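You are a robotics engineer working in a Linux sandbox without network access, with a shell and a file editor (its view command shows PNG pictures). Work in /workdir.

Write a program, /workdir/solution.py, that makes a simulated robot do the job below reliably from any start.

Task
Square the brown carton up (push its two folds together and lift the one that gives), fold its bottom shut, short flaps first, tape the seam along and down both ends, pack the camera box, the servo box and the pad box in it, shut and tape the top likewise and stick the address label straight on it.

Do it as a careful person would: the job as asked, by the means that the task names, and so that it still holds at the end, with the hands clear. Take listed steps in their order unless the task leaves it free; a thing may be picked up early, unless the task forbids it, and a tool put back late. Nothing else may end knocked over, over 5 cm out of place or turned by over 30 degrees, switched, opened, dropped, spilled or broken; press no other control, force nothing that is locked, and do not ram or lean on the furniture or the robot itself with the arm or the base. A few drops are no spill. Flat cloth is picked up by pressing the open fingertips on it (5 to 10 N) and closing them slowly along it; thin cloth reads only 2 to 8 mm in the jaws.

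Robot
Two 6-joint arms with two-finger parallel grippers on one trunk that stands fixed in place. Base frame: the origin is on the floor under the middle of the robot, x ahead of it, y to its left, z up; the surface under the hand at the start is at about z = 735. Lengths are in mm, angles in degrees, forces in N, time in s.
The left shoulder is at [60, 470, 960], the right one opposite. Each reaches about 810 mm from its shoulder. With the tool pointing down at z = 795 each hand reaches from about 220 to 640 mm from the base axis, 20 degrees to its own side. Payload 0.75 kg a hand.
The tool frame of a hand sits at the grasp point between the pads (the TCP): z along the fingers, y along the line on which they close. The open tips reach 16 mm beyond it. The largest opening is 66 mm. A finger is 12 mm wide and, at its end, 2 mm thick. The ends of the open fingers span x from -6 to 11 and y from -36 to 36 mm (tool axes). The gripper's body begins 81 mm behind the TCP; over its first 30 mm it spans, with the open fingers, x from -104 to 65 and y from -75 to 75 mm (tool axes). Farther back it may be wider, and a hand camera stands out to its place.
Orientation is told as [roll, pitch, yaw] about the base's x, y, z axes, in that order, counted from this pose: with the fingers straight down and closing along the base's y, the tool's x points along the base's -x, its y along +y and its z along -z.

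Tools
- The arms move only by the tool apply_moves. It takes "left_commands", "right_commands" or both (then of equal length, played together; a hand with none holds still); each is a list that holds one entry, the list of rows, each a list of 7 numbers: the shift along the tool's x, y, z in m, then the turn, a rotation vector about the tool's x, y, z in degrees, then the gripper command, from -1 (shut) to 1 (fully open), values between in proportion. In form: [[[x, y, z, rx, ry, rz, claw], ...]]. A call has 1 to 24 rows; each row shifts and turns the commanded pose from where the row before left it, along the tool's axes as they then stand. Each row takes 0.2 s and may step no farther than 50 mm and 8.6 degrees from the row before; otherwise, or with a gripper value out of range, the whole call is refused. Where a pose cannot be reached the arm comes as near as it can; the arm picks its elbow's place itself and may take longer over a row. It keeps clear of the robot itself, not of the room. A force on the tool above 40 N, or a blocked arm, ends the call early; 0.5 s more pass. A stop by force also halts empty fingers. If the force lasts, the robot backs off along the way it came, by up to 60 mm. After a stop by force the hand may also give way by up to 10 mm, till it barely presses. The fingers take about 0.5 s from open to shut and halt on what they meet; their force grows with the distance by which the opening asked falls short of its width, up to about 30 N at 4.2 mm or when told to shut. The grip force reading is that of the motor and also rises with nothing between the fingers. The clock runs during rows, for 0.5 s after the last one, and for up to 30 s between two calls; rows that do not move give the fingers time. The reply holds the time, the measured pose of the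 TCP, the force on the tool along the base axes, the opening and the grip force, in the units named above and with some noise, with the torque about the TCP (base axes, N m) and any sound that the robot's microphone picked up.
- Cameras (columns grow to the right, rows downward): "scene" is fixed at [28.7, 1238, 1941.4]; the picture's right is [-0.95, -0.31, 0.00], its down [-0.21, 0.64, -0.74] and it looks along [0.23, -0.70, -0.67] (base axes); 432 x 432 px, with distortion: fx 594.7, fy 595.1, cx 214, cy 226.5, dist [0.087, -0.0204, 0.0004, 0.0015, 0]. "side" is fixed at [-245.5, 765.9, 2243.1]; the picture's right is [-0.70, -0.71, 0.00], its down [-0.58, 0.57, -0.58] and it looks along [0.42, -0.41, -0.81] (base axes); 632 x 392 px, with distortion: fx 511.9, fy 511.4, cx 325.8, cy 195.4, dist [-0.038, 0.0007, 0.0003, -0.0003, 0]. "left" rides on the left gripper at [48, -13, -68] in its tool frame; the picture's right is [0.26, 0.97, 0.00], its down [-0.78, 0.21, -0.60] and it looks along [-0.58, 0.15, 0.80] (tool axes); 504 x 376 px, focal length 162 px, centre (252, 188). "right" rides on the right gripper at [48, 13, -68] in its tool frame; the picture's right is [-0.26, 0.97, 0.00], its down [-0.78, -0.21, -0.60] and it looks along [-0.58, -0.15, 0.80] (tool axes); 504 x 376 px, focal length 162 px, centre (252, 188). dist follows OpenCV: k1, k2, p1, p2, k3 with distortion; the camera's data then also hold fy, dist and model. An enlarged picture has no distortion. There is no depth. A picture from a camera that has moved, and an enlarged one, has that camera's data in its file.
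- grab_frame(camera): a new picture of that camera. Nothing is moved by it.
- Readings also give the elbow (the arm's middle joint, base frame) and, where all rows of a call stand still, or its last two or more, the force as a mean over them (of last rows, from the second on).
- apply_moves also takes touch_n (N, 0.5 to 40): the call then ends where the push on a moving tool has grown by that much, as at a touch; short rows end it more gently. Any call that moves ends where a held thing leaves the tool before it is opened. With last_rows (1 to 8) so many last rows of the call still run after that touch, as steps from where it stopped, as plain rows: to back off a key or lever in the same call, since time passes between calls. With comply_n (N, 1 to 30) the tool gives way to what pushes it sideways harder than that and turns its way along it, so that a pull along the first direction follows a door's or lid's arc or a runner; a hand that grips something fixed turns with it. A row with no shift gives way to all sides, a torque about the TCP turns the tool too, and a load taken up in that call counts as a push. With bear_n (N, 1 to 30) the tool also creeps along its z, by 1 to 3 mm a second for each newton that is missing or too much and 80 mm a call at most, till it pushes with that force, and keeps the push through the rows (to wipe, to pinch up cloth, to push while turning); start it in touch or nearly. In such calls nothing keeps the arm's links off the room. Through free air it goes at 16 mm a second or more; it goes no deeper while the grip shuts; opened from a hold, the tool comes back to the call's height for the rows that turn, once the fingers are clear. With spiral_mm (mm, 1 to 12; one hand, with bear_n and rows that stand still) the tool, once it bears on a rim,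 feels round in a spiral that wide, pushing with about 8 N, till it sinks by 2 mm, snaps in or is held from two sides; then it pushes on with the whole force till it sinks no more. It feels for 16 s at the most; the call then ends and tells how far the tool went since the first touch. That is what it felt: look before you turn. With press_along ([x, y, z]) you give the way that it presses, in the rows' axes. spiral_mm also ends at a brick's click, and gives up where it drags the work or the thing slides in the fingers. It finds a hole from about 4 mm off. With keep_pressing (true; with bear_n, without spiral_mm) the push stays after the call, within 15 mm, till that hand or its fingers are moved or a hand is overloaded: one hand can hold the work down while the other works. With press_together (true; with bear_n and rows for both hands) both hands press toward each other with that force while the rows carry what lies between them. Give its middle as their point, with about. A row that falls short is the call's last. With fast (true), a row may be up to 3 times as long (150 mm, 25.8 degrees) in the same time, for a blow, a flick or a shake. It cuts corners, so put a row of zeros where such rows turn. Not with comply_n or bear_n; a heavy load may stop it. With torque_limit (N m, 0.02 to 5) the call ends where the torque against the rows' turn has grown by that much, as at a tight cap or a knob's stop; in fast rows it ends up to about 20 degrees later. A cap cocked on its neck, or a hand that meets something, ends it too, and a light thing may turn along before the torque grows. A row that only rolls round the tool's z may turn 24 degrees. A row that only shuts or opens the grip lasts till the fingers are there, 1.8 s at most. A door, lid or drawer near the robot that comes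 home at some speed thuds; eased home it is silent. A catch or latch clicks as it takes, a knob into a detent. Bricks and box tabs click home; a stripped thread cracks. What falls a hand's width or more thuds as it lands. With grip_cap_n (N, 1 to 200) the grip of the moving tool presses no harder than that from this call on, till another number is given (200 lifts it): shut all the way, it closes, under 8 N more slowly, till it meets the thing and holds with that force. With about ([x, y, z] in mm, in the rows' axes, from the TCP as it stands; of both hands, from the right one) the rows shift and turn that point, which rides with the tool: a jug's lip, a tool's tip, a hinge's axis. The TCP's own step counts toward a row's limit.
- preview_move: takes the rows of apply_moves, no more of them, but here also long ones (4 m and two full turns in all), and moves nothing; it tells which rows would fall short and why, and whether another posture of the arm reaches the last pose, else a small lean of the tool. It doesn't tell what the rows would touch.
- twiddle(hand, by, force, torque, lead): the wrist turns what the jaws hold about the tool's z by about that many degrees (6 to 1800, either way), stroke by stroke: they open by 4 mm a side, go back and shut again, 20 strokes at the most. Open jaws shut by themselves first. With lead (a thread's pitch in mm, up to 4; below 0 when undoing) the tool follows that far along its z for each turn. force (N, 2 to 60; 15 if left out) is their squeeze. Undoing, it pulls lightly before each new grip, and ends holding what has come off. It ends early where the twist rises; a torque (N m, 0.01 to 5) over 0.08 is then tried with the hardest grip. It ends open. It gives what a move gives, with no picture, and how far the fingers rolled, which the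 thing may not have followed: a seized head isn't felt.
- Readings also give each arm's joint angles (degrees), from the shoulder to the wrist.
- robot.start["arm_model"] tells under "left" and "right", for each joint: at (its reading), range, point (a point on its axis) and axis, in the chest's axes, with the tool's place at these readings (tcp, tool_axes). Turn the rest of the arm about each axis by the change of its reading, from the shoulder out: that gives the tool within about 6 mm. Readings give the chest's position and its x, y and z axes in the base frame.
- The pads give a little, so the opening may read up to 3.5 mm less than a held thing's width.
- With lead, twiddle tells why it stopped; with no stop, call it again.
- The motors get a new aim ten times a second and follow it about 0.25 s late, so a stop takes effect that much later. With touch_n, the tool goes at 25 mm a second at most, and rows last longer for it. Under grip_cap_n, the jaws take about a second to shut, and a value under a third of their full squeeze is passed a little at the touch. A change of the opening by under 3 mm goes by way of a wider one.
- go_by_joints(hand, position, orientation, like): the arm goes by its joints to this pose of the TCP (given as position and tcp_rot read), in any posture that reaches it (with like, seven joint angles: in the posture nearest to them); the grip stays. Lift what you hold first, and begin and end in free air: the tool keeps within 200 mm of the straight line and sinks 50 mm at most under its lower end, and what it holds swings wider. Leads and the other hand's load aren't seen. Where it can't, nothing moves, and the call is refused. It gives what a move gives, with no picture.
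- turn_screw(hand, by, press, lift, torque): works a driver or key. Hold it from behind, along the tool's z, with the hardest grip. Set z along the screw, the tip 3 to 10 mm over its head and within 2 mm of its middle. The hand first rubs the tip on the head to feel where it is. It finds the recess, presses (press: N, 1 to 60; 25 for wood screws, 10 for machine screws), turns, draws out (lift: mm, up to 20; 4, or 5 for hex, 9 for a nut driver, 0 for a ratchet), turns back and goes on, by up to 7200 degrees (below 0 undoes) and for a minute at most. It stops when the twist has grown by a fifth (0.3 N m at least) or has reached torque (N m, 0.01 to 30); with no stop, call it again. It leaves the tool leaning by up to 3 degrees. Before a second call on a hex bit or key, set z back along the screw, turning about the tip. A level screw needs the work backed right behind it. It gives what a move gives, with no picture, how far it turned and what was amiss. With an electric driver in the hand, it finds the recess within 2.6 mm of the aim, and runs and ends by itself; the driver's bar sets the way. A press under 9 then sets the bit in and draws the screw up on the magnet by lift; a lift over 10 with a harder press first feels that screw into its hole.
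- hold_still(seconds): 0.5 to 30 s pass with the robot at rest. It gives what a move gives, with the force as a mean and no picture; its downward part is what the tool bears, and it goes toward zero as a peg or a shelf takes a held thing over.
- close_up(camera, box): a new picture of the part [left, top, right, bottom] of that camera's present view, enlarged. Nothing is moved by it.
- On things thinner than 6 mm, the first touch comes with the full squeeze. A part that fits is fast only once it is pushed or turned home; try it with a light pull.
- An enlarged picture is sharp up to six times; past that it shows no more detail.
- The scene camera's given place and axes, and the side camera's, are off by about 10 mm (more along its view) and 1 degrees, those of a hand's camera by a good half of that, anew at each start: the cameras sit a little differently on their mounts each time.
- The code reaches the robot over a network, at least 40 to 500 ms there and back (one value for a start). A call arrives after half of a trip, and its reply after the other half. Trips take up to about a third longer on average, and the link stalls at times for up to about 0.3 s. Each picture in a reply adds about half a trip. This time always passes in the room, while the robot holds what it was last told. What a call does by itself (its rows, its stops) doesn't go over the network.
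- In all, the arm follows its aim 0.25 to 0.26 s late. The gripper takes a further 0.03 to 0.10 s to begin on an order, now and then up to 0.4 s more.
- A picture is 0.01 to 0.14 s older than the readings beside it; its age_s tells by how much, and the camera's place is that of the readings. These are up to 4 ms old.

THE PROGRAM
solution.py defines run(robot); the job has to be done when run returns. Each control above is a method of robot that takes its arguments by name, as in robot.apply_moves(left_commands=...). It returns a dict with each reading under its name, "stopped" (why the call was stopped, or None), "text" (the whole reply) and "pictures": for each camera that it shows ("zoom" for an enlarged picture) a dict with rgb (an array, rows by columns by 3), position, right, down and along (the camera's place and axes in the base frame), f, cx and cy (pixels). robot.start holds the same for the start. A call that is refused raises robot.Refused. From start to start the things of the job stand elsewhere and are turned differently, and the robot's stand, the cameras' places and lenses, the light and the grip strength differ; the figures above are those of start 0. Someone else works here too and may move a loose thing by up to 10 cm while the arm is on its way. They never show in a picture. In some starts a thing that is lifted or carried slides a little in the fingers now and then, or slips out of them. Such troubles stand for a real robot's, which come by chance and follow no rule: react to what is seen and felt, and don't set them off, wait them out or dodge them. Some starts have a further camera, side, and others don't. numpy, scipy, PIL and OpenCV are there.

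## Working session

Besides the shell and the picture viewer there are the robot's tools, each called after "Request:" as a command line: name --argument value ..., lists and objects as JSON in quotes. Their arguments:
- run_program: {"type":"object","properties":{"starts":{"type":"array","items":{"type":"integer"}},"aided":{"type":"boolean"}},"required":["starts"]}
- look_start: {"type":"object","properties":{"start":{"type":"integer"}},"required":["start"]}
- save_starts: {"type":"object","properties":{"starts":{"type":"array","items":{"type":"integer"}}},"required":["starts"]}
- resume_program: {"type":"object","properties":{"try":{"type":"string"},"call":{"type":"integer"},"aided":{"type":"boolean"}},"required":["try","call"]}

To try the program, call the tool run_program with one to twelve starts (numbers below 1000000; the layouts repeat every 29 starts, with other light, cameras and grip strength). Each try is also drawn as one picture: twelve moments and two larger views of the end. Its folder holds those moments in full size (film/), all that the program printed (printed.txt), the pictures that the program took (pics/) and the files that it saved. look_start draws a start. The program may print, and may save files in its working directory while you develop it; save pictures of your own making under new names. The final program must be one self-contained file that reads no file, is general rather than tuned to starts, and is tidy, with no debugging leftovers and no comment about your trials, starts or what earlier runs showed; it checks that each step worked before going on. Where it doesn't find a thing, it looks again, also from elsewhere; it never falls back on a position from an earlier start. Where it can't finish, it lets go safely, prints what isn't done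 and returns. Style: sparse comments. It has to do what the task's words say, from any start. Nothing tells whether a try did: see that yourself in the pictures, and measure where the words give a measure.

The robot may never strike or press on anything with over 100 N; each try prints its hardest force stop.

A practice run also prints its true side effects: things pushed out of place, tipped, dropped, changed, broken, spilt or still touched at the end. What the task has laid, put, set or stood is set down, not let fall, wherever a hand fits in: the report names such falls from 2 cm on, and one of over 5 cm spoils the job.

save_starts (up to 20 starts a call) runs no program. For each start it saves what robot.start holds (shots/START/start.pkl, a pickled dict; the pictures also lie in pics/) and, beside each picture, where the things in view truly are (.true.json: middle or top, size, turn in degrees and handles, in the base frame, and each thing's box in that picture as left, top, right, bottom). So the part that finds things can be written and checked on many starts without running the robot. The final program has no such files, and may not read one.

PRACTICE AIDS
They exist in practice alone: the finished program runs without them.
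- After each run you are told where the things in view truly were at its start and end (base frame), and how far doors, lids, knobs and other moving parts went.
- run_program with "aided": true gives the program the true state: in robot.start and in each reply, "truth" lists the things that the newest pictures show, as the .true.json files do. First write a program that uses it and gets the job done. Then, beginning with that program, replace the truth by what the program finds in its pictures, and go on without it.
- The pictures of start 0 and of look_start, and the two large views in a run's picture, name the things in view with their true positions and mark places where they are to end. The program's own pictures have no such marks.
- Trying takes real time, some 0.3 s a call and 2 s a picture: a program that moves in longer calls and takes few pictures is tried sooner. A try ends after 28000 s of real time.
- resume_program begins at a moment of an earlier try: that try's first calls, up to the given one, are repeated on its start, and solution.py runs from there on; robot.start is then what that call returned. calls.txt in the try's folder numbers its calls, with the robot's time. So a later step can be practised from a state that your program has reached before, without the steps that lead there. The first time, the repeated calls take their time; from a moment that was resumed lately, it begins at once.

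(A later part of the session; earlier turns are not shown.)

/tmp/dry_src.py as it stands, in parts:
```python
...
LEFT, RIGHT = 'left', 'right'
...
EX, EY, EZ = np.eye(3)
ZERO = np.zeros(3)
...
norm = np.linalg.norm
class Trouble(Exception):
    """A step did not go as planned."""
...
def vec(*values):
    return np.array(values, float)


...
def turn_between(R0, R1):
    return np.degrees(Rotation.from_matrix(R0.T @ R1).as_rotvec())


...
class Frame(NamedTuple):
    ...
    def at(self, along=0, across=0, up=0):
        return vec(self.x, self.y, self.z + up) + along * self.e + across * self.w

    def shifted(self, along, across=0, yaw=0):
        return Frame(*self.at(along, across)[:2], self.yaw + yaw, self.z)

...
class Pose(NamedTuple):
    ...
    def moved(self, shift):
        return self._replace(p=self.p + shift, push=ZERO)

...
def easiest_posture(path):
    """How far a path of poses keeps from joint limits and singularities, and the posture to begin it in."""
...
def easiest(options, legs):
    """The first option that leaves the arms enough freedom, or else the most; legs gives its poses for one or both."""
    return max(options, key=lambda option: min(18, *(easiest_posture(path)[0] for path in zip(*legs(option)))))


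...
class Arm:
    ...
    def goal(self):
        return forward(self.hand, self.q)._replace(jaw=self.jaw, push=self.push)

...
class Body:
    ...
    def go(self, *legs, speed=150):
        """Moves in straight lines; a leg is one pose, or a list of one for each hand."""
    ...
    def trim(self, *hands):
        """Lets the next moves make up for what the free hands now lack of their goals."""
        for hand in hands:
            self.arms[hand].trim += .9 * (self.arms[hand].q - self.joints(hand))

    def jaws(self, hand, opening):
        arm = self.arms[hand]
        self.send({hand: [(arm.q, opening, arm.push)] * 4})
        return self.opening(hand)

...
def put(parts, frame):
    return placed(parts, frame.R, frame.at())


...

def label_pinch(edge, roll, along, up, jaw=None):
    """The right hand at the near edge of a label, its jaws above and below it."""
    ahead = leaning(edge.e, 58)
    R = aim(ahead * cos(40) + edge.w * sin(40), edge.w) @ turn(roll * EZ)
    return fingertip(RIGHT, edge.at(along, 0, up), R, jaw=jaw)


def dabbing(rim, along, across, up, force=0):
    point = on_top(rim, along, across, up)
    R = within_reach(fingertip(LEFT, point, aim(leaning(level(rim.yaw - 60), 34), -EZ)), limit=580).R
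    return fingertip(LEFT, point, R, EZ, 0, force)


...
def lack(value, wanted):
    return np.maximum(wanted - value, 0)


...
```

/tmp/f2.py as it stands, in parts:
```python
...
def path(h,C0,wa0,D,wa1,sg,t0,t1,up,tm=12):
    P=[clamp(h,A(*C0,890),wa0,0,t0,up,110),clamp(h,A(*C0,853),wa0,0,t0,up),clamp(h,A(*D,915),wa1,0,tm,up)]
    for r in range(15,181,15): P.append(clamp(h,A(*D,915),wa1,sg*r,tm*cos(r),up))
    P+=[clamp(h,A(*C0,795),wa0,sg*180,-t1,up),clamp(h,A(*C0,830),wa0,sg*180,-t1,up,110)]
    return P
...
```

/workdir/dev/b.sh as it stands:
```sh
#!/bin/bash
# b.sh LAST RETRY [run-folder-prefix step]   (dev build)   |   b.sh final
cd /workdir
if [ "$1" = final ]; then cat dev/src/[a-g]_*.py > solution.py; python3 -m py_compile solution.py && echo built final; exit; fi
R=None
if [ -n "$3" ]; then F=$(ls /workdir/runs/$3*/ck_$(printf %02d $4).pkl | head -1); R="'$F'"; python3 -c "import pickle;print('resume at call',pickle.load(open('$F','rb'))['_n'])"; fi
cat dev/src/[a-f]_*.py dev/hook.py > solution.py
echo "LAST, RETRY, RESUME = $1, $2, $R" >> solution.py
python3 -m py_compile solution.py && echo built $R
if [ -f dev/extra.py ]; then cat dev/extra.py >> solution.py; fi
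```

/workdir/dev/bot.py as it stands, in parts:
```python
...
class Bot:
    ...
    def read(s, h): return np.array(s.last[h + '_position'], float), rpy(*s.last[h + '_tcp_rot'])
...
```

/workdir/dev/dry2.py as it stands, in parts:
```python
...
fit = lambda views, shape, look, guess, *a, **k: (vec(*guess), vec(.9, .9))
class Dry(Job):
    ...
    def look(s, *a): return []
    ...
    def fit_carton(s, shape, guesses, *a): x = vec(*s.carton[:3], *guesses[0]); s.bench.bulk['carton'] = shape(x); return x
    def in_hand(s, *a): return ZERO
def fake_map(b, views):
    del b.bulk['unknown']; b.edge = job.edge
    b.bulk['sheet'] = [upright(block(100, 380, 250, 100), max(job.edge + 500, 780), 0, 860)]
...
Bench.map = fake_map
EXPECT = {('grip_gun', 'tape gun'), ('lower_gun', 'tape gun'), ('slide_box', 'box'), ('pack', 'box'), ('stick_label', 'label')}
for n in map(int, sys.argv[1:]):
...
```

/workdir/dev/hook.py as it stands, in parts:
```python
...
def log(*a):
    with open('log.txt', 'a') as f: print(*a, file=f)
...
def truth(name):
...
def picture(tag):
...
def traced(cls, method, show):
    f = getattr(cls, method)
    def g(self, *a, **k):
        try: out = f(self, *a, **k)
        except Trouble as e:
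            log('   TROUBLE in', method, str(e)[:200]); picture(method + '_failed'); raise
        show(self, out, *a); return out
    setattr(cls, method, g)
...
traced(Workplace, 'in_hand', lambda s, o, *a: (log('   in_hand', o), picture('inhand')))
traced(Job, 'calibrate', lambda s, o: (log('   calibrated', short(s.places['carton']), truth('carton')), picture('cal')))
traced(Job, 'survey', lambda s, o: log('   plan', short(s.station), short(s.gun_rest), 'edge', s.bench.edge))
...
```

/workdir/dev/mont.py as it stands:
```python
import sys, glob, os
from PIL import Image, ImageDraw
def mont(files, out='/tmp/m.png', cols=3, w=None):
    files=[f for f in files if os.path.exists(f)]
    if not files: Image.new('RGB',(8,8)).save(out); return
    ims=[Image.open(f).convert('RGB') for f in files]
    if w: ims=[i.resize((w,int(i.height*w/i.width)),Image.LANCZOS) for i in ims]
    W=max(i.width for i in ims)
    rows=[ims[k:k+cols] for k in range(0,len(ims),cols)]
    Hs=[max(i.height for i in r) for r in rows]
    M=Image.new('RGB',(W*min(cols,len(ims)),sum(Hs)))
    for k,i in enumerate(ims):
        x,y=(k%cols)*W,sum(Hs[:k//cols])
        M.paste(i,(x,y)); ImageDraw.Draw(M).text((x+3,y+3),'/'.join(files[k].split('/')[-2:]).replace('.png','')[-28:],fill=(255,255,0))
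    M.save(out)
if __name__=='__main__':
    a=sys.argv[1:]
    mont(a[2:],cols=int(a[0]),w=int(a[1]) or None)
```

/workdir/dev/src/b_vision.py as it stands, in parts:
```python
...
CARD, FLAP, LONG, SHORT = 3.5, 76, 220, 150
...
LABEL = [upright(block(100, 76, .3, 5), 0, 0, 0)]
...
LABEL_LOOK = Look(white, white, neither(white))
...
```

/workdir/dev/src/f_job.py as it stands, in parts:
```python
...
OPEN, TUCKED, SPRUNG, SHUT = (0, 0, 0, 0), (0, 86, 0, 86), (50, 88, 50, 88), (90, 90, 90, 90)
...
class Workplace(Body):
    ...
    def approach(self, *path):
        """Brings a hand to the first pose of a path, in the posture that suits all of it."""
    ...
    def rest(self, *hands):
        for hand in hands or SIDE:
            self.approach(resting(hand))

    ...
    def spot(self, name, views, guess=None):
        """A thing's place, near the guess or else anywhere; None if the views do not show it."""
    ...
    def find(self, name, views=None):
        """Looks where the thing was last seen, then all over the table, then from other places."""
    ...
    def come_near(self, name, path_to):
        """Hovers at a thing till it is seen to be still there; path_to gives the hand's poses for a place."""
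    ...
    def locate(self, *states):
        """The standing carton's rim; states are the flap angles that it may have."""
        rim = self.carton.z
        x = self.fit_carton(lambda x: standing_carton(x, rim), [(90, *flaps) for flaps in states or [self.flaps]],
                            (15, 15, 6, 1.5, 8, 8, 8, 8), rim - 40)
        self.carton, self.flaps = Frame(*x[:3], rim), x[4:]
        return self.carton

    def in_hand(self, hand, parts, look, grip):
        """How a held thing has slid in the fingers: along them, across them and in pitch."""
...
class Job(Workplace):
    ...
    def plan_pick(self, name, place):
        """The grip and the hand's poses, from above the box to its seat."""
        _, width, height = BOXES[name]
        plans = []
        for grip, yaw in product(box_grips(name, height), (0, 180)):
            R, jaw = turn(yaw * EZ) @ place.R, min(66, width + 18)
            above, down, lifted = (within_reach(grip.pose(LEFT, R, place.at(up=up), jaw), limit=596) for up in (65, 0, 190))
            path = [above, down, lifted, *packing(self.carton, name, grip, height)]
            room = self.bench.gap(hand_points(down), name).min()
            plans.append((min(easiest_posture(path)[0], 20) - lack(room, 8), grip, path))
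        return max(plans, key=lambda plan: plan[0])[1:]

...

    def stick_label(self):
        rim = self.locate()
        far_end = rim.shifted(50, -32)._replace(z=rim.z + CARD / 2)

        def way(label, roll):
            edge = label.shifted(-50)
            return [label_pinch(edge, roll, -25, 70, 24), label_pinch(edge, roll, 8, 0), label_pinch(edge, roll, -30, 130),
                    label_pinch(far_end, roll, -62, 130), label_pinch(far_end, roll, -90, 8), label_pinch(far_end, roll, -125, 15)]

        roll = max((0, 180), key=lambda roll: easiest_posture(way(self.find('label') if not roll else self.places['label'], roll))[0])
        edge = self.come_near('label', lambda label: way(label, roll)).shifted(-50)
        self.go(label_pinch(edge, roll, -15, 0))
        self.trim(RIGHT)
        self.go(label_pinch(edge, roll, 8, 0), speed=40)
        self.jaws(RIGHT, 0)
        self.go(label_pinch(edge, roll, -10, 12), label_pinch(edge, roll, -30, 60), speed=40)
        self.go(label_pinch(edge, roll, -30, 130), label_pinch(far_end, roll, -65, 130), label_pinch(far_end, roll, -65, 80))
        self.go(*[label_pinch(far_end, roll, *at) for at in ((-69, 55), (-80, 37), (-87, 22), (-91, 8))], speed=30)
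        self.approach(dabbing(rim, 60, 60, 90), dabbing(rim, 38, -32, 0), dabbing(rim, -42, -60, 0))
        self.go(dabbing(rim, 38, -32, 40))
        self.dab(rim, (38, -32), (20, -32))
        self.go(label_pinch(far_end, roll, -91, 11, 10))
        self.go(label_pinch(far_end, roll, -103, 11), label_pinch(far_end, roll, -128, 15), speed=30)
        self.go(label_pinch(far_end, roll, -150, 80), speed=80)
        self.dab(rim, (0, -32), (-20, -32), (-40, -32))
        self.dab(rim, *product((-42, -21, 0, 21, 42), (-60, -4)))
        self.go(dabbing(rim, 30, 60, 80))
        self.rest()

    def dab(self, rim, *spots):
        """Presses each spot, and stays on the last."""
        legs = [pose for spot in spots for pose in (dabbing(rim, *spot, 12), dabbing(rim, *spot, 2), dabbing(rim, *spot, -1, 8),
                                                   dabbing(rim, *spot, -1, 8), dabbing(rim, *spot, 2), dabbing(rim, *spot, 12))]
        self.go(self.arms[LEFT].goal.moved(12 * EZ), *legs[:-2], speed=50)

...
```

Request:
resume_program --try "078_start0" --call 471 --aided true

```text
start 0: the program ran to its end; ended at 904 s after 97 calls; force stops 0; side effects: none; picture: runs/081_start0/film.png
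truly, at the start (base frame, mm): brown carton middle [361.0, 96.0, 737.0], turned -94.0 degrees; camera box middle [613.0, 236.0, 752.0], turned 89.0 degrees; brown carton inside top [317.0, 99.0, 813.0], turned -94.0 degrees; servo box middle [523.0, 282.0, 755.0], turned -104.0 degrees; pad box middle [439.0, 391.0, 751.0], turned 6.0 degrees; address label middle [498.0, -450.0, 810.0], turned -100.0 degrees; ball of twine middle [435.0, 520.0, 770.0], turned -90.0 degrees; brown carton back bottom flap middle [261.0, -47.0, 746.0], turned to 0.0 degrees (shut 90.0, open 0.0); brown carton back wall middle [350.0, -54.0, 746.0], turned to 178.0 degrees (shut 90.0, open 0.0); brown carton left wall middle [364.0, 131.0, 743.0], turned to 2.0 degrees (shut 90.0, open 0.0); brown carton left top flap middle [449.0, 124.0, 743.0], turned to 0.0 degrees (shut 90.0, open 0.0); brown carton back top flap middle [438.0, -61.0, 746.0], turned to 0.0 degrees (shut 90.0, open 0.0); brown carton front bottom flap middle [273.0, 103.0, 737.0], turned to 0.0 degrees (shut 90.0, open 0.0); brown carton left bottom flap middle [279.0, 137.0, 743.0], turned to 0.0 degrees (shut 90.0, open 0.0); brown carton front top flap middle [450.0, 89.0, 737.0], turned to 0.0 degrees (shut 90.0, open 0.0); red tape gun middle [433.0, -275.0, 764.0], turned -5.0 degrees
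truly, at the end (base frame, mm): brown carton middle [337.0, -64.0, 787.0], turned 145.0 degrees; camera box middle [410.0, -9.0, 758.0], turned 56.0 degrees; address label middle [370.0, -33.0, 840.0], turned -124.0 degrees; brown carton right top flap middle [319.0, 42.0, 834.0], turned to 90.0 degrees (shut 90.0, open 0.0); brown carton front top flap middle [359.0, -33.0, 838.0], turned to 90.2 degrees (shut 90.0, open 0.0); brown carton back top flap middle [400.0, 32.0, 838.0], turned to 90.3 degrees (shut 90.0, open 0.0); brown carton right wall middle [287.0, 63.0, 787.0], turned to 88.8 degrees (shut 90.0, open 0.0); brown carton left top flap middle [440.0, -43.0, 834.0], turned to 90.0 degrees (shut 90.0, open 0.0); brown carton back wall middle [422.0, 64.0, 787.0], turned to 91.2 degrees (shut 90.0, open 0.0); brown carton left bottom flap middle [440.0, -43.0, 740.0], turned to 89.7 degrees (shut 90.0, open 0.0); red tape gun middle [433.0, -276.0, 764.0], turned -6.0 degrees; ball of twine middle [435.0, 520.0, 770.0], turned -90.0 degrees
truly, parts that move: brown carton back bottom flap turns from 90 (shut) to 0 (open) degrees: 0 at the start, 0 to 0 on the way, 0 at the end; brown carton back wall turns from 90 (shut) to 0 (open) degrees: 178 at the start, 91.2 to 178 on the way, 91.2 at the end; brown carton left wall turns from 90 (shut) to 0 (open) degrees: 2 at the start, 2 to 88.8 on the way, 88.8 at the end; brown carton left top flap turns from 90 (shut) to 0 (open) degrees: 0 at the start, 0 to 90.2 on the way, 90 at the end; brown carton back top flap turns from 90 (shut) to 0 (open) degrees: 0 at the start, 0 to 90.3 on the way, 90.3 at the end; brown carton front bottom flap turns from 90 (shut) to 0 (open) degrees: 0 at the start, 0 to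 90 on the way, 90 at the end; brown carton left bottom flap turns from 90 (shut) to 0 (open) degrees: 0 at the start, 0 to 89.7 on the way, 89.7 at the end; brown carton front top flap turns from 90 (shut) to 0 (open) degrees: 0 at the start, 0 to 90.3 on the way, 90.2 at the end
```

```bash
cd /workdir; rm dev/extra.py; dev/L 081 0 999 a | grep -v "^     fit" | grep -v " g  " | cut -c1-190
```

```text
## 081_start0/log.txt
===== 17 tape the top, call 471, 743s, cpu 1
   locate (381 4 -34.4) [50.5 87.  50.7 88.1] TRUE (380 -1 -35) z787 bT=49 fT=50 lB=90 lT=88 lW=89 rT=88
  . 476 747s a  r [ 330 -320 1040] e[ 0.3 -1.  -1.3] r0.9 F[0 0 1] o39.9   
   find tape gun (437 -273 -5.4) TRUE [435.0, -275.0, 764.0] -6.0 tilt 0
  . 482 753s a  r [ 401 -286  794] e[-1.  -0.2  1.9] r0.2 F[1 1 2] o39.9   
  . 483 754s a  r [ 401 -286  764] e[-0.2 -0.5 -0.1] r0.4 F[0 0 2] o39.9   
  . 484 756s a  r [ 401 -286  764] e[-0.   0.3 -0.8] r0.1 F[-2  0  4] o21.8   
  . 485 758s a  r [ 401 -286  944] e[-2.2 -0.6  1.7] r0.1 F[ 0  0 -7] o21.8   
  . 486 764s a  r [ 561 -211 1137] e[ 0.2 -0.6 -3. ] r0.5 F[-4 -3 -5] o21.8   
  . 487 766s a  r [ 548 -111 1086] e[-0.6 -0.7 -3. ] r0.6 F[-5 -3 -4] o21.8   
  . 489 770s a  l [341  33 867] e[ 0.  -3.2  6.8] r1.0 F[-1  2  9] o66.0   
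  . 490 772s a  l [341  33 856] e[ 0.  -1.9  0.6] r0.5 F[-2  2 27] o65.4   
  . 491 774s a  r [ 601 -147  934] e[-0.9 -3.6 -2.1] r0.3 F[-5 -2 -3] o21.8   
   in_hand [-0.8 -0.3 -1.6]
  . 493 776s a  r [ 589 -138  934] e[-0.6  0.2 -0. ] r0.1 F[ 5  2 -8] o21.8   
  . 494 777s a  r [ 580 -132  934] e[ 2.5 -2.6  0.3] r0.2 F[ 6  2 -8] o21.8   
  . 495 780s a  r [ 580 -132  969] e[ 0.1 -1.1 -3.1] r0.6 F[ 7 -2 -7] o23.1 HEARD rip, rip  
  . 496 781s a  r [ 582 -133  969] e[-0.   0.1  0.4] r0.2 F[-3 -1 -6] o21.9   
  . 497 786s a  r [ 495  -74 1033] e[ 1.6 -0.5  1. ] r0.2 F[ 5  3 -7] o21.8   
   in_hand [ 2.2 -0.6 -2.3]
  . 499 787s a  r [ 495  -73 1030] e[1.2 0.5 0.3] r0.4 F[ 0  0 -8] o21.8   
  . 500 791s a  r [ 442  -36 1030] e[ 0.6 -1.6  1.2] r0.6 F[4 3 2] o21.8 HEARD rip, rip, rip  
  . 501 794s a  l [328  41 897] e[-1.   0.5 -0.9] r0.2 F[ 2 -5 -2] o66.2   
  . 502 797s a  l [439 115 917] e[-0.2  0.3 -0.7] r0.2 F[-5  2 -1] o0.0   
  . 503 800s a  r [ 397   -5 1031] e[ 0.9 -0.8  1.5] r0.4 F[4 5 2] o21.8 HEARD rip  
  . 504 802s a  r [ 348   28 1030] e[ 1.9 -0.5  1.2] r1.3 F[-2 -5  9] o21.8 HEARD rip, rip  
  . 505 805s a  r [ 302   60 1028] e[2.3 0.6 0.9] r1.4 F[ 0 -5  5] o21.8 HEARD rip  
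  . 506 808s a  l [432  35 855] e[-2.1 -0.3  1.1] r0.3 F[-2  5 24] o0.0   
  . 507 810s a  r [ 257   90 1025] e[3.  0.6 0.1] r1.3 F[ 0 -4  7] o21.8 HEARD rip  
  . 508 815s a  r [157 159 936] e[-0.8 -0.5 -3.5] r0.5 F[ 1 -5 -2] o21.8   
   in_hand [ 0.1  0.2 -0.1]
  . 510 816s a  r [161 156 936] e[ 0.9 -0.1  1.7] r0.4 F[-2  7 -6] o21.8   
  . 511 820s a  r [161 156 906] e[ 1.2  0.8 -0.4] r0.7 F[-4 -3  1] o23.3 HEARD rip, rip  
  . 512 821s a  r [156 160 906] e[ 0.   0.2 -3.9] r0.8 F[ 1 -5 -2] o23.3   
  . 513 823s a  r [173 148 943] e[-0.8  1.3  0.3] r0.5 F[ 0  6 -8] o23.3   
  . 514 824s a  r [161 156 943] e[-1.3  0.8 -4.2] r0.5 F[ 1 -5 -2] o23.3   
  . 515 825s a  r [148 165 943] e[-1.4  0.8 -4.4] r0.7 F[ 0 -6 -2] o23.3   
  . 516 826s a  r [136 173 943] e[-0.6  0.6 -4.2] r0.5 F[ 2 -6 -2] o23.3 HEARD snap  
  . 517 827s a  r [139 171 962] e[2.4 1.5 2.1] r0.2 F[-1  6 -7] o23.2   
  . 518 829s a  l [466  84 917] e[-0.7  4.9 -0.5] r0.3 F[ 1  1 -2] o0.0   
  . 520 833s a  l [ 330  320 1040] e[-1.3 -0.4  0.7] r0.6 F[ 3 -1  0] o65.9   
  . 521 836s a  r [ 383    4 1091] e[ 2.5 -2.3  0.8] r0.6 F[ 4  5 -5] o22.2   
   in_hand [ 1.7  0.6 -2.2]
  . 523 840s a  r [ 549 -110 1089] e[ 0.4 -0.1 -3.9] r0.4 F[-5 -3 -5] o21.6   
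  . 524 846s a  r [ 457 -281  984] e[-0.   0.5  0.1] r0.4 F[ 0 -1 -3] o21.6   
  . 525 848s a  r [ 395 -286  943] e[-0.5 -0.6 -0.4] r0.2 F[ 1 -1 -2] o21.7   
   in_hand [ 0.4  0.7 -2.9]
  . 527 850s a  r [ 395 -286  804] e[ 1.  -0.2  2.8] r0.4 F[ 1  1 -3] o21.7   
  . 528 851s a  r [ 395 -286  774] e[ 0.7 -0.2  2.1] r0.5 F[ 2  0 -2] o21.7   
  . 529 852s a  r [ 395 -286  761] e[0.4 0.8 2.3] r0.4 F[0 0 3] o21.7   
  . 530 853s a  r [ 395 -286  763] e[-0.6 -0.4  0.2] r0.4 F[ 3  2 -3] o21.7   
  . 531 855s a  r [ 395 -286  763] e[-1.2  0.1  0. ] r0.5 F[ 2  1 -2] o39.6   
  . 532 856s a  r [ 395 -286  894] e[-2.  -0.   0.6] r0.7 F[-1  0 -3] o39.6   
  . 535 862s a  r [ 330 -320 1040] e[-1.   0.6  0.5] r0.4 F[4 0 1] o65.9   
   locate (381 3 -34.4) [83.5 90.  86.2 89.6] TRUE (380 -1 -35) z787 bT=90 fB=90 fT=90 lB=90 lT=90 lW=89 rT=90
===== 18 stick the label on, call 547, 873s, cpu 5
   locate (381 3 -34.4) [83.4 90.  86.1 89.2] TRUE (380 -1 -35) z787 bT=90 fT=90 lB=90 lT=90 lW=89 rB=90 rT=90
   find label (501 -446 -9.2) TRUE [498.0, -450.0, 810.0] -100.0 tilt 0
  . 555 879s a  r [ 330 -320 1040] e[-0.7 -0.6  0.2] r0.5 F[ 3  0 -1] o23.6   
   find label (497 -447 -9.2) TRUE [498.0, -450.0, 810.0] -100.0 tilt 0
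  . 561 886s a  r [ 422 -447  816] e[ 0.2 -1.9 -1.5] r0.5 F[-2  1  3] o23.6   
  . 562 887s a  r [ 445 -451  816] e[-1.1  2.4  0.2] r0.4 F[-2  0  3] o23.6   
  . 563 889s a  r [ 445 -451  816] e[-0.6  2.8  0.4] r0.8 F[-9 -2  6] o2.7   
  . 564 892s a  r [ 407 -445  876] e[-0.1  0.6 -1.1] r0.3 F[ 4 -1 -4] o0.1   
  . 565 897s a  r [ 360 -161  965] e[ 2.1 -2.2 -0.1] r0.5 F[-2 -3  0] o0.1   
  . 566 899s a  r [336 -19 925] e[-2.4  1.9  1.7] r0.1 F[0 1 1] o0.1   
  . 567 903s a  r [315  -5 853] e[1.1 0.  1. ] r0.6 F[-1 -6  4] o0.1   
  . 568 904s a  l [ 330  320 1040] e[-2.3  0.2  1.4] r0.3 F[0 0 0] o0.0  STOP stopped in row 1 (right hand): the held thing left the tool; the commanded pose is now the measured one 
   TROUBLE stopped in row 1 (right hand): the held thing left the tool; the commanded pose is now the measured one ['stick_label:1749', 'approach:1140', 'jaws:767']
===== FAILED stick the label on
```

```bash
cd /workdir; python3 dev/mont.py 3 500 runs/081*/t_*.png $(ls runs/081*/film/* | tail -2); ls runs/081*/film; sed -n 413,460p dev/job.py
```

```text
00_743s.png
01_743s.png
02_786s.png
03_786s.png
04_786s.png
05_827s.png
06_827s.png
07_871s.png
08_871s.png
09_871s.png
10_904s.png
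11_904s.png
    def pinch(s, E, d, a, z, g=None, pitch=32, skew=40):
        c = np.cross(EZ, d); f = d * cos(pitch) - EZ * sin(pitch)
        R = aim(f * cos(skew) + c * sin(skew), y=np.cross(c, f)) @ rz(s.roll)
        return {R_: (E + a * d + z * EZ - R @ A(0, 0, 16), R, g)}
    def lay(s, a, z, g=None): return s.pinch(s.C + 50 * s.e - 32 * s.w + s.top * EZ, s.e, a, z, g)
    def lab1(s):
        Lc = A(498, -450, 810); d = az(-10); E = Lc - 50 * d
        tip = lambda a, z, g=None: s.pinch(E, d, a, z, g)
        s.go({R_: (s.arm[R_].goal[0] + 60 * EZ, None)})
        best = []
        for s.roll in (0, 180):
            poses = [tip(-20, 100)[R_], tip(12, 0)[R_], tip(-30, 100)[R_], s.lay(-100, 100)[R_], s.lay(-88, 5)[R_], s.lay(-120, 5)[R_]]
            best.append((*s.posture(R_, poses), s.roll)); log(best[-1])
        ease, q, s.roll = max(best, key=lambda b: b[0])
        s.jump(R_, *tip(-20, 100)[R_][:2], like=q); s.go(tip(-15, -2, 24))
        s.go(tip(11, -2), speed=40)
        s.jaws(right=0, rows=4); s.lsnap('a2', Lc)
        s.go(tip(-10, 12), tip(-30, 60), speed=40); s.go(tip(-30, 150)); s.lsnap('a3', Lc + 100 * EZ)
    def rub(s, a, z, f=0, wv=-32):
        R = aim(rz(-70) @ s.e * sin(30) - EZ * cos(30), x=-EZ)
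        return {L: (s.C + a * s.e + wv * s.w + (s.top + z) * EZ - R @ A(5, 0, 16), R, 0, -f * EZ)}
    def lab2(s):
        s.frame('c0'); P = s.C - 32 * s.w + s.top * EZ
        def see(n):
            s.snap('side', n, P, 120); t = s.T['address label']; d = A(*t['centre']) - s.C
            log('label %.1f %.1f %.1f' % (d @ s.e, d @ s.w, d[2]), t['yaw'] - s.yaw, t['tilt'], t['foot_top_z'], t['size'])
        s.go(s.lay(-62, 130)); s.go(s.lay(-62, 80)); see('c0')
        s.go(s.lay(-66, 55), speed=30); see('c1')
        s.go(s.lay(-77, 37), s.lay(-84, 22), speed=30); see('c2')
        s.go(s.lay(-88, 8), speed=30); see('c3')
        s.go(s.rub(60, 90, wv=60), s.rub(38, 40))
        dab = lambda a, wv=-32: s.go(s.rub(a, 12, 0, wv), s.rub(a, 2, 0, wv), s.rub(a, -1, 8, wv), s.rub(a, -1, 8, wv), speed=40)
        dab(38); see('c4')
        s.go(s.rub(38, 2), s.rub(38, 12)); dab(20); see('c5')
        s.go(s.lay(-88, 11, 10)); s.go(s.lay(-100, 11), s.lay(-125, 15), speed=30); see('c6')
        s.go(s.lay(-150, 80), speed=80); see('c7')
        s.go(s.rub(20, 2), s.rub(20, 12))
        for a in (0, -20, -40): dab(a); s.go(s.rub(a, 2), s.rub(a, 15))
        s.go(s.rub(-44, 60), s.rub(30, 100, wv=120)); see('c8')
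```

View /tmp/m.png

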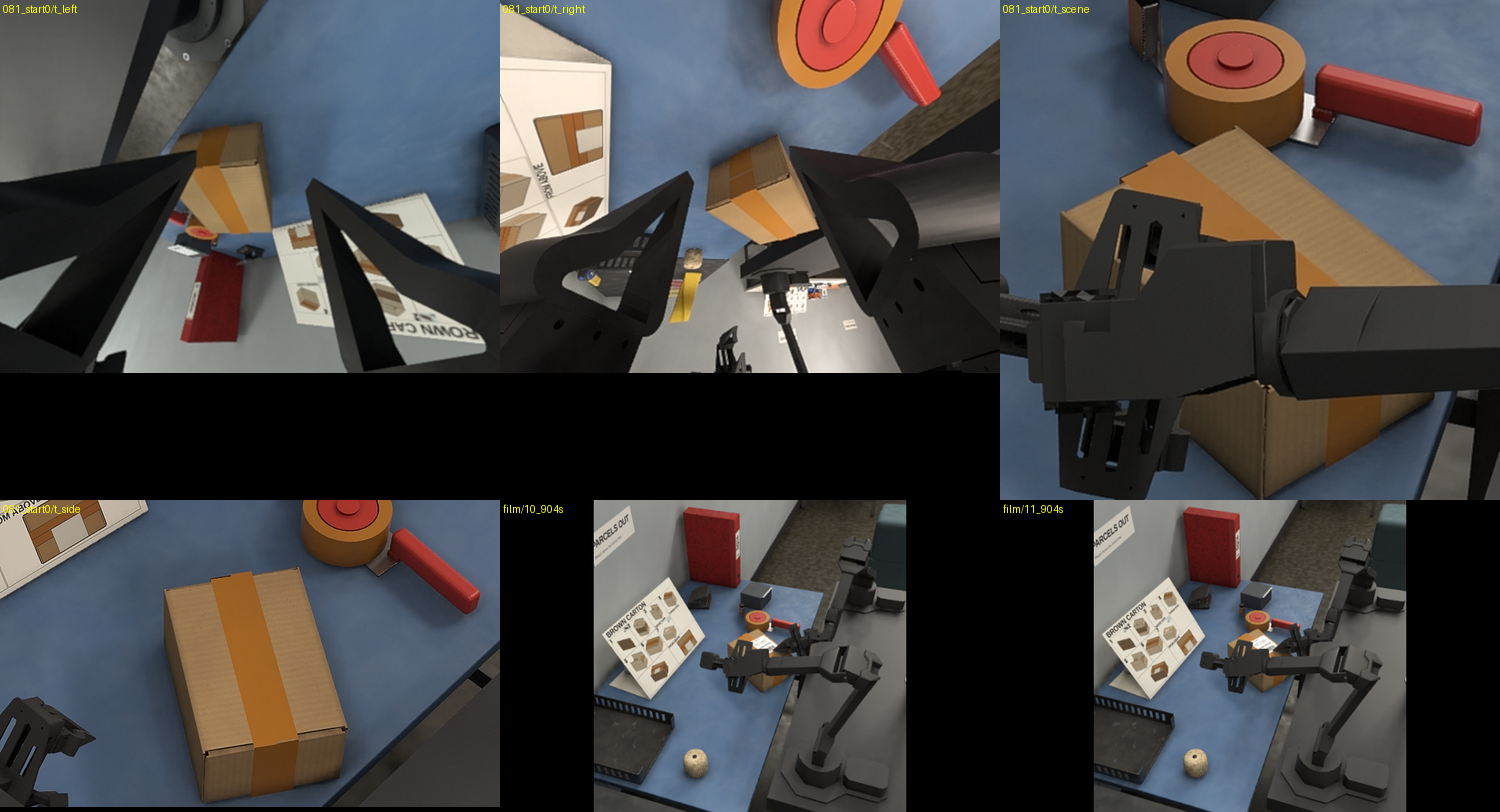

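```bash
cd /workdir; cat > /tmp/p.py <<'E'
import sys; sys.path.insert(0,'dev'); from sub import sub
s=open('dev/src/f_job.py').read()
a=s.index("    def stick_label(self)"); b=s.index("    def dab(self")
s=s[:a]+'''    def lay_label(self, rim):
        """Takes the label by its free edge and lays it down, the far edge first."""
        far_edge = rim.shifted(LABEL_SEAT[0] + 47, LABEL_SEAT[1])._replace(z=rim.z + CARD / 2)

        def way(label, roll):
            edge = label.shifted(-50)
            return ([label_pinch(edge, roll, *at) for at in ((-25, 70, 24), (10, 0), (-30, 130))]
                    + [label_pinch(far_edge, roll, *at) for at in ((-62, 130), (-90, 8), (-125, 15))])

        label = self.find('label')
        roll = easiest((0, 180), lambda roll: [[pose] for pose in way(label, roll)])
        label = self.come_near('label', lambda label: way(label, roll))
        edge = label.shifted(-50)
        self.go(label_pinch(edge, roll, -15, 0))
        self.trim(RIGHT)
        self.go(label_pinch(edge, roll, 10, 0), speed=40)
        self.jaws(RIGHT, 0)
        self.go(label_pinch(edge, roll, -10, 12), label_pinch(edge, roll, -30, 60), speed=40)
        self.go(label_pinch(edge, roll, -30, 130), label_pinch(far_edge, roll, -65, 130))
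        if self.spot('label', self.look(label.at(), 150, [RIGHT]), label):
            raise Trouble('the label has stayed on its feeder')
        self.go(label_pinch(far_edge, roll, -65, 80))
        self.go(*[label_pinch(far_edge, roll, *at) for at in ((-68, 55), (-77, 37), (-82, 22), (-85, 9))], speed=30)
        far_half = [(LABEL_SEAT[0] + along, LABEL_SEAT[1]) for along in (36, 20)]
        self.approach(dabbing(rim, 60, 60, 90), dabbing(rim, *far_half[0], 0))
        self.go(dabbing(rim, *far_half[0], 40))
        self.dab(rim, *far_half)
        self.go(label_pinch(far_edge, roll, -86, 11, 10))
        self.go(label_pinch(far_edge, roll, -103, 11), label_pinch(far_edge, roll, -128, 15), speed=30)
        self.go(label_pinch(far_edge, roll, -150, 80), speed=80)
        self.go(self.arms[LEFT].goal.moved(15 * EZ), dabbing(rim, 30, 60, 80))
        self.rest()

    def label_on(self, rim):
        """The label's place along and across the carton's top and its skew; None if it is not there."""
        top, views = rim._replace(z=rim.z + CARD), self.look(rim.at(), 170)
        fits = [fit(views, lambda x: put(LABEL, top.shifted(*x)), LABEL_LOOK, (along, LABEL_SEAT[1], 0), (15, 10, 8),
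                    (24, 12, 6, 3)) for along in LABEL_SEAT[0] + vec(0, -30, 30)]
        x, support = max(fits, key=lambda f: f[1].sum())
        return x if support.max() > .45 else None

    def stick_label(self):
        rim = self.locate(SHUT)
        if self.label_on(rim) is None:
            self.lay_label(rim)
        place = self.label_on(rim)
        if place is not None:
            spots = [place[:2] + (along, across) for along in (42, 21, 0, -21, -42) for across in (0, 27, -27)]
            self.approach(dabbing(rim, *spots[0], 70), *[dabbing(rim, *spot, 0) for spot in spots[2::6]])
            self.dab(rim, *spots)
            self.go(self.arms[LEFT].goal.moved(15 * EZ), dabbing(rim, 30, 60, 80))
            self.rest(LEFT)
            place = self.label_on(rim)
        if place is None or abs(place[2]) > 6:
            raise Trouble('the label does not lie straight on the top')

'''+s[b:]
open('dev/src/f_job.py','w').write(s)
sub('d', "def label_pinch(", "LABEL_SEAT = 0, -32\n\n\ndef label_pinch(")
sub('f', "            plans.append((min(easiest_posture(path)[0], 20) - lack(room, 8), grip, path))",
"""            present = norm(turn_between(self.arms[LEFT].goal.R, above.R)) < 15
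            plans.append((min(easiest_posture(path)[0], 20) - lack(room, 8) + 15 * present, grip, path))""")
s=open('dev/hook.py').read()
s=s.replace("traced(Job, 'calibrate'", "traced(Job, 'label_on', lambda s, o, *a: (log('   label_on', o, truth('label')), picture('label')))\ntraced(Job, 'calibrate'")
open('dev/hook.py','w').write(s)
s=open('dev/dry2.py').read()
s=s.replace("    def in_hand(s, *a): return ZERO", "    def in_hand(s, *a): return ZERO\n    def spot(s, *a): return None\n    def label_on(s, *a): s.k = getattr(s, 'k', 0) + 1; return vec(5, -32, 0) if s.k > 1 else None").replace("('stick_label', 'label')","('lay_label', 'label')")
open('dev/dry2.py','w').write(s)
E
python3 /tmp/p.py; python3 dev/dry2.py 0; dev/b.sh 20 0 081 18
```

```text
## 0 edge 235 station (380, 0, -34) 599s | 2 carton->(370,180) camera->(595,410) servo->(536,304)
resume at call 547
built '/workdir/runs/081_start0/ck_18.pkl'
```

Request:
resume_program --try "081_start0" --call 547 --aided true

```text
start 0: the program ran to its end; ended at 907 s after 29 calls; force stops 0; side effects: none; picture: runs/082_start0/film.png
truly, at the start (base frame, mm): brown carton middle [361.0, 96.0, 737.0], turned -94.0 degrees; camera box middle [613.0, 236.0, 752.0], turned 89.0 degrees; brown carton inside top [317.0, 99.0, 813.0], turned -94.0 degrees; servo box middle [523.0, 282.0, 755.0], turned -104.0 degrees; pad box middle [439.0, 391.0, 751.0], turned 6.0 degrees; address label middle [498.0, -450.0, 810.0], turned -100.0 degrees; ball of twine middle [435.0, 520.0, 770.0], turned -90.0 degrees; brown carton back bottom flap middle [261.0, -47.0, 746.0], turned to 0.0 degrees (shut 90.0, open 0.0); brown carton back wall middle [350.0, -54.0, 746.0], turned to 178.0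 degrees (shut 90.0, open 0.0); brown carton left wall middle [364.0, 131.0, 743.0], turned to 2.0 degrees (shut 90.0, open 0.0); brown carton left top flap middle [449.0, 124.0, 743.0], turned to 0.0 degrees (shut 90.0, open 0.0); brown carton back top flap middle [438.0, -61.0, 746.0], turned to 0.0 degrees (shut 90.0, open 0.0); brown carton front bottom flap middle [273.0, 103.0, 737.0], turned to 0.0 degrees (shut 90.0, open 0.0); brown carton left bottom flap middle [279.0, 137.0, 743.0], turned to 0.0 degrees (shut 90.0, open 0.0); brown carton front top flap middle [450.0, 89.0, 737.0], turned to 0.0 degrees (shut 90.0, open 0.0); red tape gun middle [433.0, -275.0, 764.0], turned -5.0 degrees
truly, at the end (base frame, mm): camera box middle [410.0, -8.0, 758.0], turned 57.0 degrees; address label middle [373.0, -33.0, 840.0], turned -124.0 degrees; brown carton front top flap middle [359.0, -32.0, 838.0], turned to 90.2 degrees (shut 90.0, open 0.0); brown carton right top flap middle [319.0, 42.0, 834.0], turned to 90.0 degrees (shut 90.0, open 0.0); brown carton back top flap middle [400.0, 33.0, 838.0], turned to 90.3 degrees (shut 90.0, open 0.0); brown carton right wall middle [287.0, 63.0, 787.0], turned to 88.8 degrees (shut 90.0, open 0.0); brown carton left top flap middle [440.0, -41.0, 834.0], turned to 90.0 degrees (shut 90.0, open 0.0); brown carton back wall middle [421.0, 65.0, 787.0], turned to 91.2 degrees (shut 90.0, open 0.0); brown carton left bottom flap middle [440.0, -41.0, 740.0], turned to 89.7 degrees (shut 90.0, open 0.0); red tape gun middle [433.0, -276.0, 764.0], turned -5.0 degrees; ball of twine middle [435.0, 520.0, 770.0], turned -90.0 degrees
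truly, parts that move: brown carton back bottom flap turns from 90 (shut) to 0 (open) degrees: 0 at the start, 0 to 0 on the way, 0 at the end; brown carton back wall turns from 90 (shut) to 0 (open) degrees: 178 at the start, 91.2 to 178 on the way, 91.2 at the end; brown carton left wall turns from 90 (shut) to 0 (open) degrees: 2 at the start, 2 to 88.8 on the way, 88.8 at the end; brown carton left top flap turns from 90 (shut) to 0 (open) degrees: 0 at the start, 0 to 90.2 on the way, 90 at the end; brown carton back top flap turns from 90 (shut) to 0 (open) degrees: 0 at the start, 0 to 90.3 on the way, 90.3 at the end; brown carton front bottom flap turns from 90 (shut) to 0 (open) degrees: 0 at the start, 0 to 0 on the way, 0 at the end; brown carton left bottom flap turns from 90 (shut) to 0 (open) degrees: 0 at the start, 0 to 89.7 on the way, 89.7 at the end; brown carton front top flap turns from 90 (shut) to 0 (open) degrees: 0 at the start, 0 to 90.3 on the way, 90.2 at the end
```

```bash
cd /workdir; dev/L 082 0 999 a | grep -v " g  " | cut -c1-190
```

```text
## 082_start0/log.txt
===== 18 stick the label on, call 547, 874s, cpu 1
     fit [381.2   4.8 -33.9  91.2  83.4  90.   85.8  89.7] [72 91 45 53]
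   locate (381 5 -33.9) [83.4 90.  85.8 89.7] TRUE (379 1 -34) z787 bT=90 fT=90 lB=90 lT=90 lW=89 rB=90 rT=90
     fit [  0. -32.   0.] [0 0 0 0]
     fit [-30. -32.   0.] [0 0 0 0]
     fit [ 30.1 -48.8 -15.9] [4 0 0 0]
   label_on None TRUE [498.0, -450.0, 810.0] -100.0 tilt 0
     fit [ 501.6 -445.8   -9.2] [ 41  98 100]
   find label (502 -446 -9.2) TRUE [498.0, -450.0, 810.0] -100.0 tilt 0
  . 559 880s a  r [ 330 -320 1040] e[-0.7 -0.4  0.5] r0.5 F[ 2  0 -1] o23.5   
     fit [ 494.7 -446.3   -9.2] [ 62  98 100]
   find label (495 -446 -9.2) TRUE [498.0, -450.0, 810.0] -100.0 tilt 0
  . 565 887s a  r [ 420 -446  816] e[ 0.3 -0.7 -0.7] r0.4 F[-2  1  3] o23.5   
  . 566 888s a  r [ 444 -451  816] e[-0.6  0.1  0.3] r0.4 F[-2  0  2] o23.5   
  . 567 890s a  r [ 444 -451  816] e[-0.5  0.4  0.3] r0.6 F[-10  -1   8] o2.8   
  . 568 893s a  r [ 405 -444  876] e[-0.5  0.1 -1.9] r0.1 F[ 3 -1 -4] o0.1   
  . 569 898s a  r [ 358 -159  965] e[ 2.1 -1.4 -0.2] r0.4 F[-2 -3  1] o0.1   
  . 570 900s a  r [334 -17 975] e[-0.5 -0.2  0.8] r0.6 F[ 0 -5  0] o0.1   
     fit [ 494.6 -446.7   -5.3] [0 2 1]
  . 574 902s a  r [334 -17 925] e[-0.9  1.  -0.2] r0.2 F[1 2 1] o0.1   
  . 575 906s a  r [318  -6 854] e[0.1 0.2 0.7] r0.3 F[-1 -4  2] o0.1   
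  . 576 907s a  l [ 330  320 1040] e[-2.8  0.3  0.7] r0.4 F[ 0 -1 -1] o0.2  STOP stopped in row 1 (right hand): the held thing left the tool; the commanded pose is now the measured one 
   TROUBLE stopped in row 1 (right hand): the held thing left the tool; the commanded pose is now the measured one ['stick_label:1779', 'lay_label:1759', 'approach:1143']
===== FAILED stick the label on
```

```bash
cd /workdir; wc -l dev/src/*; cat dev/b.sh; cat dev/src/g_run.py; ls runs | tail -5
```

```text
  236 dev/src/a_geometry.py
  343 dev/src/b_vision.py
  210 dev/src/c_motion.py
  253 dev/src/d_poses.py
   81 dev/src/e_plan.py
  684 dev/src/f_job.py
   10 dev/src/g_run.py
 1817 total
#!/bin/bash
# b.sh LAST RETRY [run-folder-prefix step]   (dev build)   |   b.sh final
cd /workdir
if [ "$1" = final ]; then cat dev/src/[a-g]_*.py > solution.py; python3 -m py_compile solution.py && echo built final; exit; fi
R=None
if [ -n "$3" ]; then F=$(ls /workdir/runs/$3*/ck_$(printf %02d $4).pkl | head -1); R="'$F'"; python3 -c "import pickle;print('resume at call',pickle.load(open('$F','rb'))['_n'])"; fi
cat dev/src/[a-f]_*.py dev/hook.py > solution.py
echo "LAST, RETRY, RESUME = $1, $2, $R" >> solution.py
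python3 -m py_compile solution.py && echo built $R
if [ -f dev/extra.py ]; then cat dev/extra.py >> solution.py; fi
def run(robot):
    job = Job(robot)
    steps = job.steps()
    for i, (_, *step) in enumerate(steps):
        try:
            job.attempt(*step)
        except Trouble as trouble:
            print(f'Stopped, as {trouble}. Not done: ' + '; '.join(name for name, *_ in steps[i:]) + '.')
            return
    print('The carton is packed, taped and labelled.')
078_start0
079_start0
080_start0
081_start0
082_start0
```

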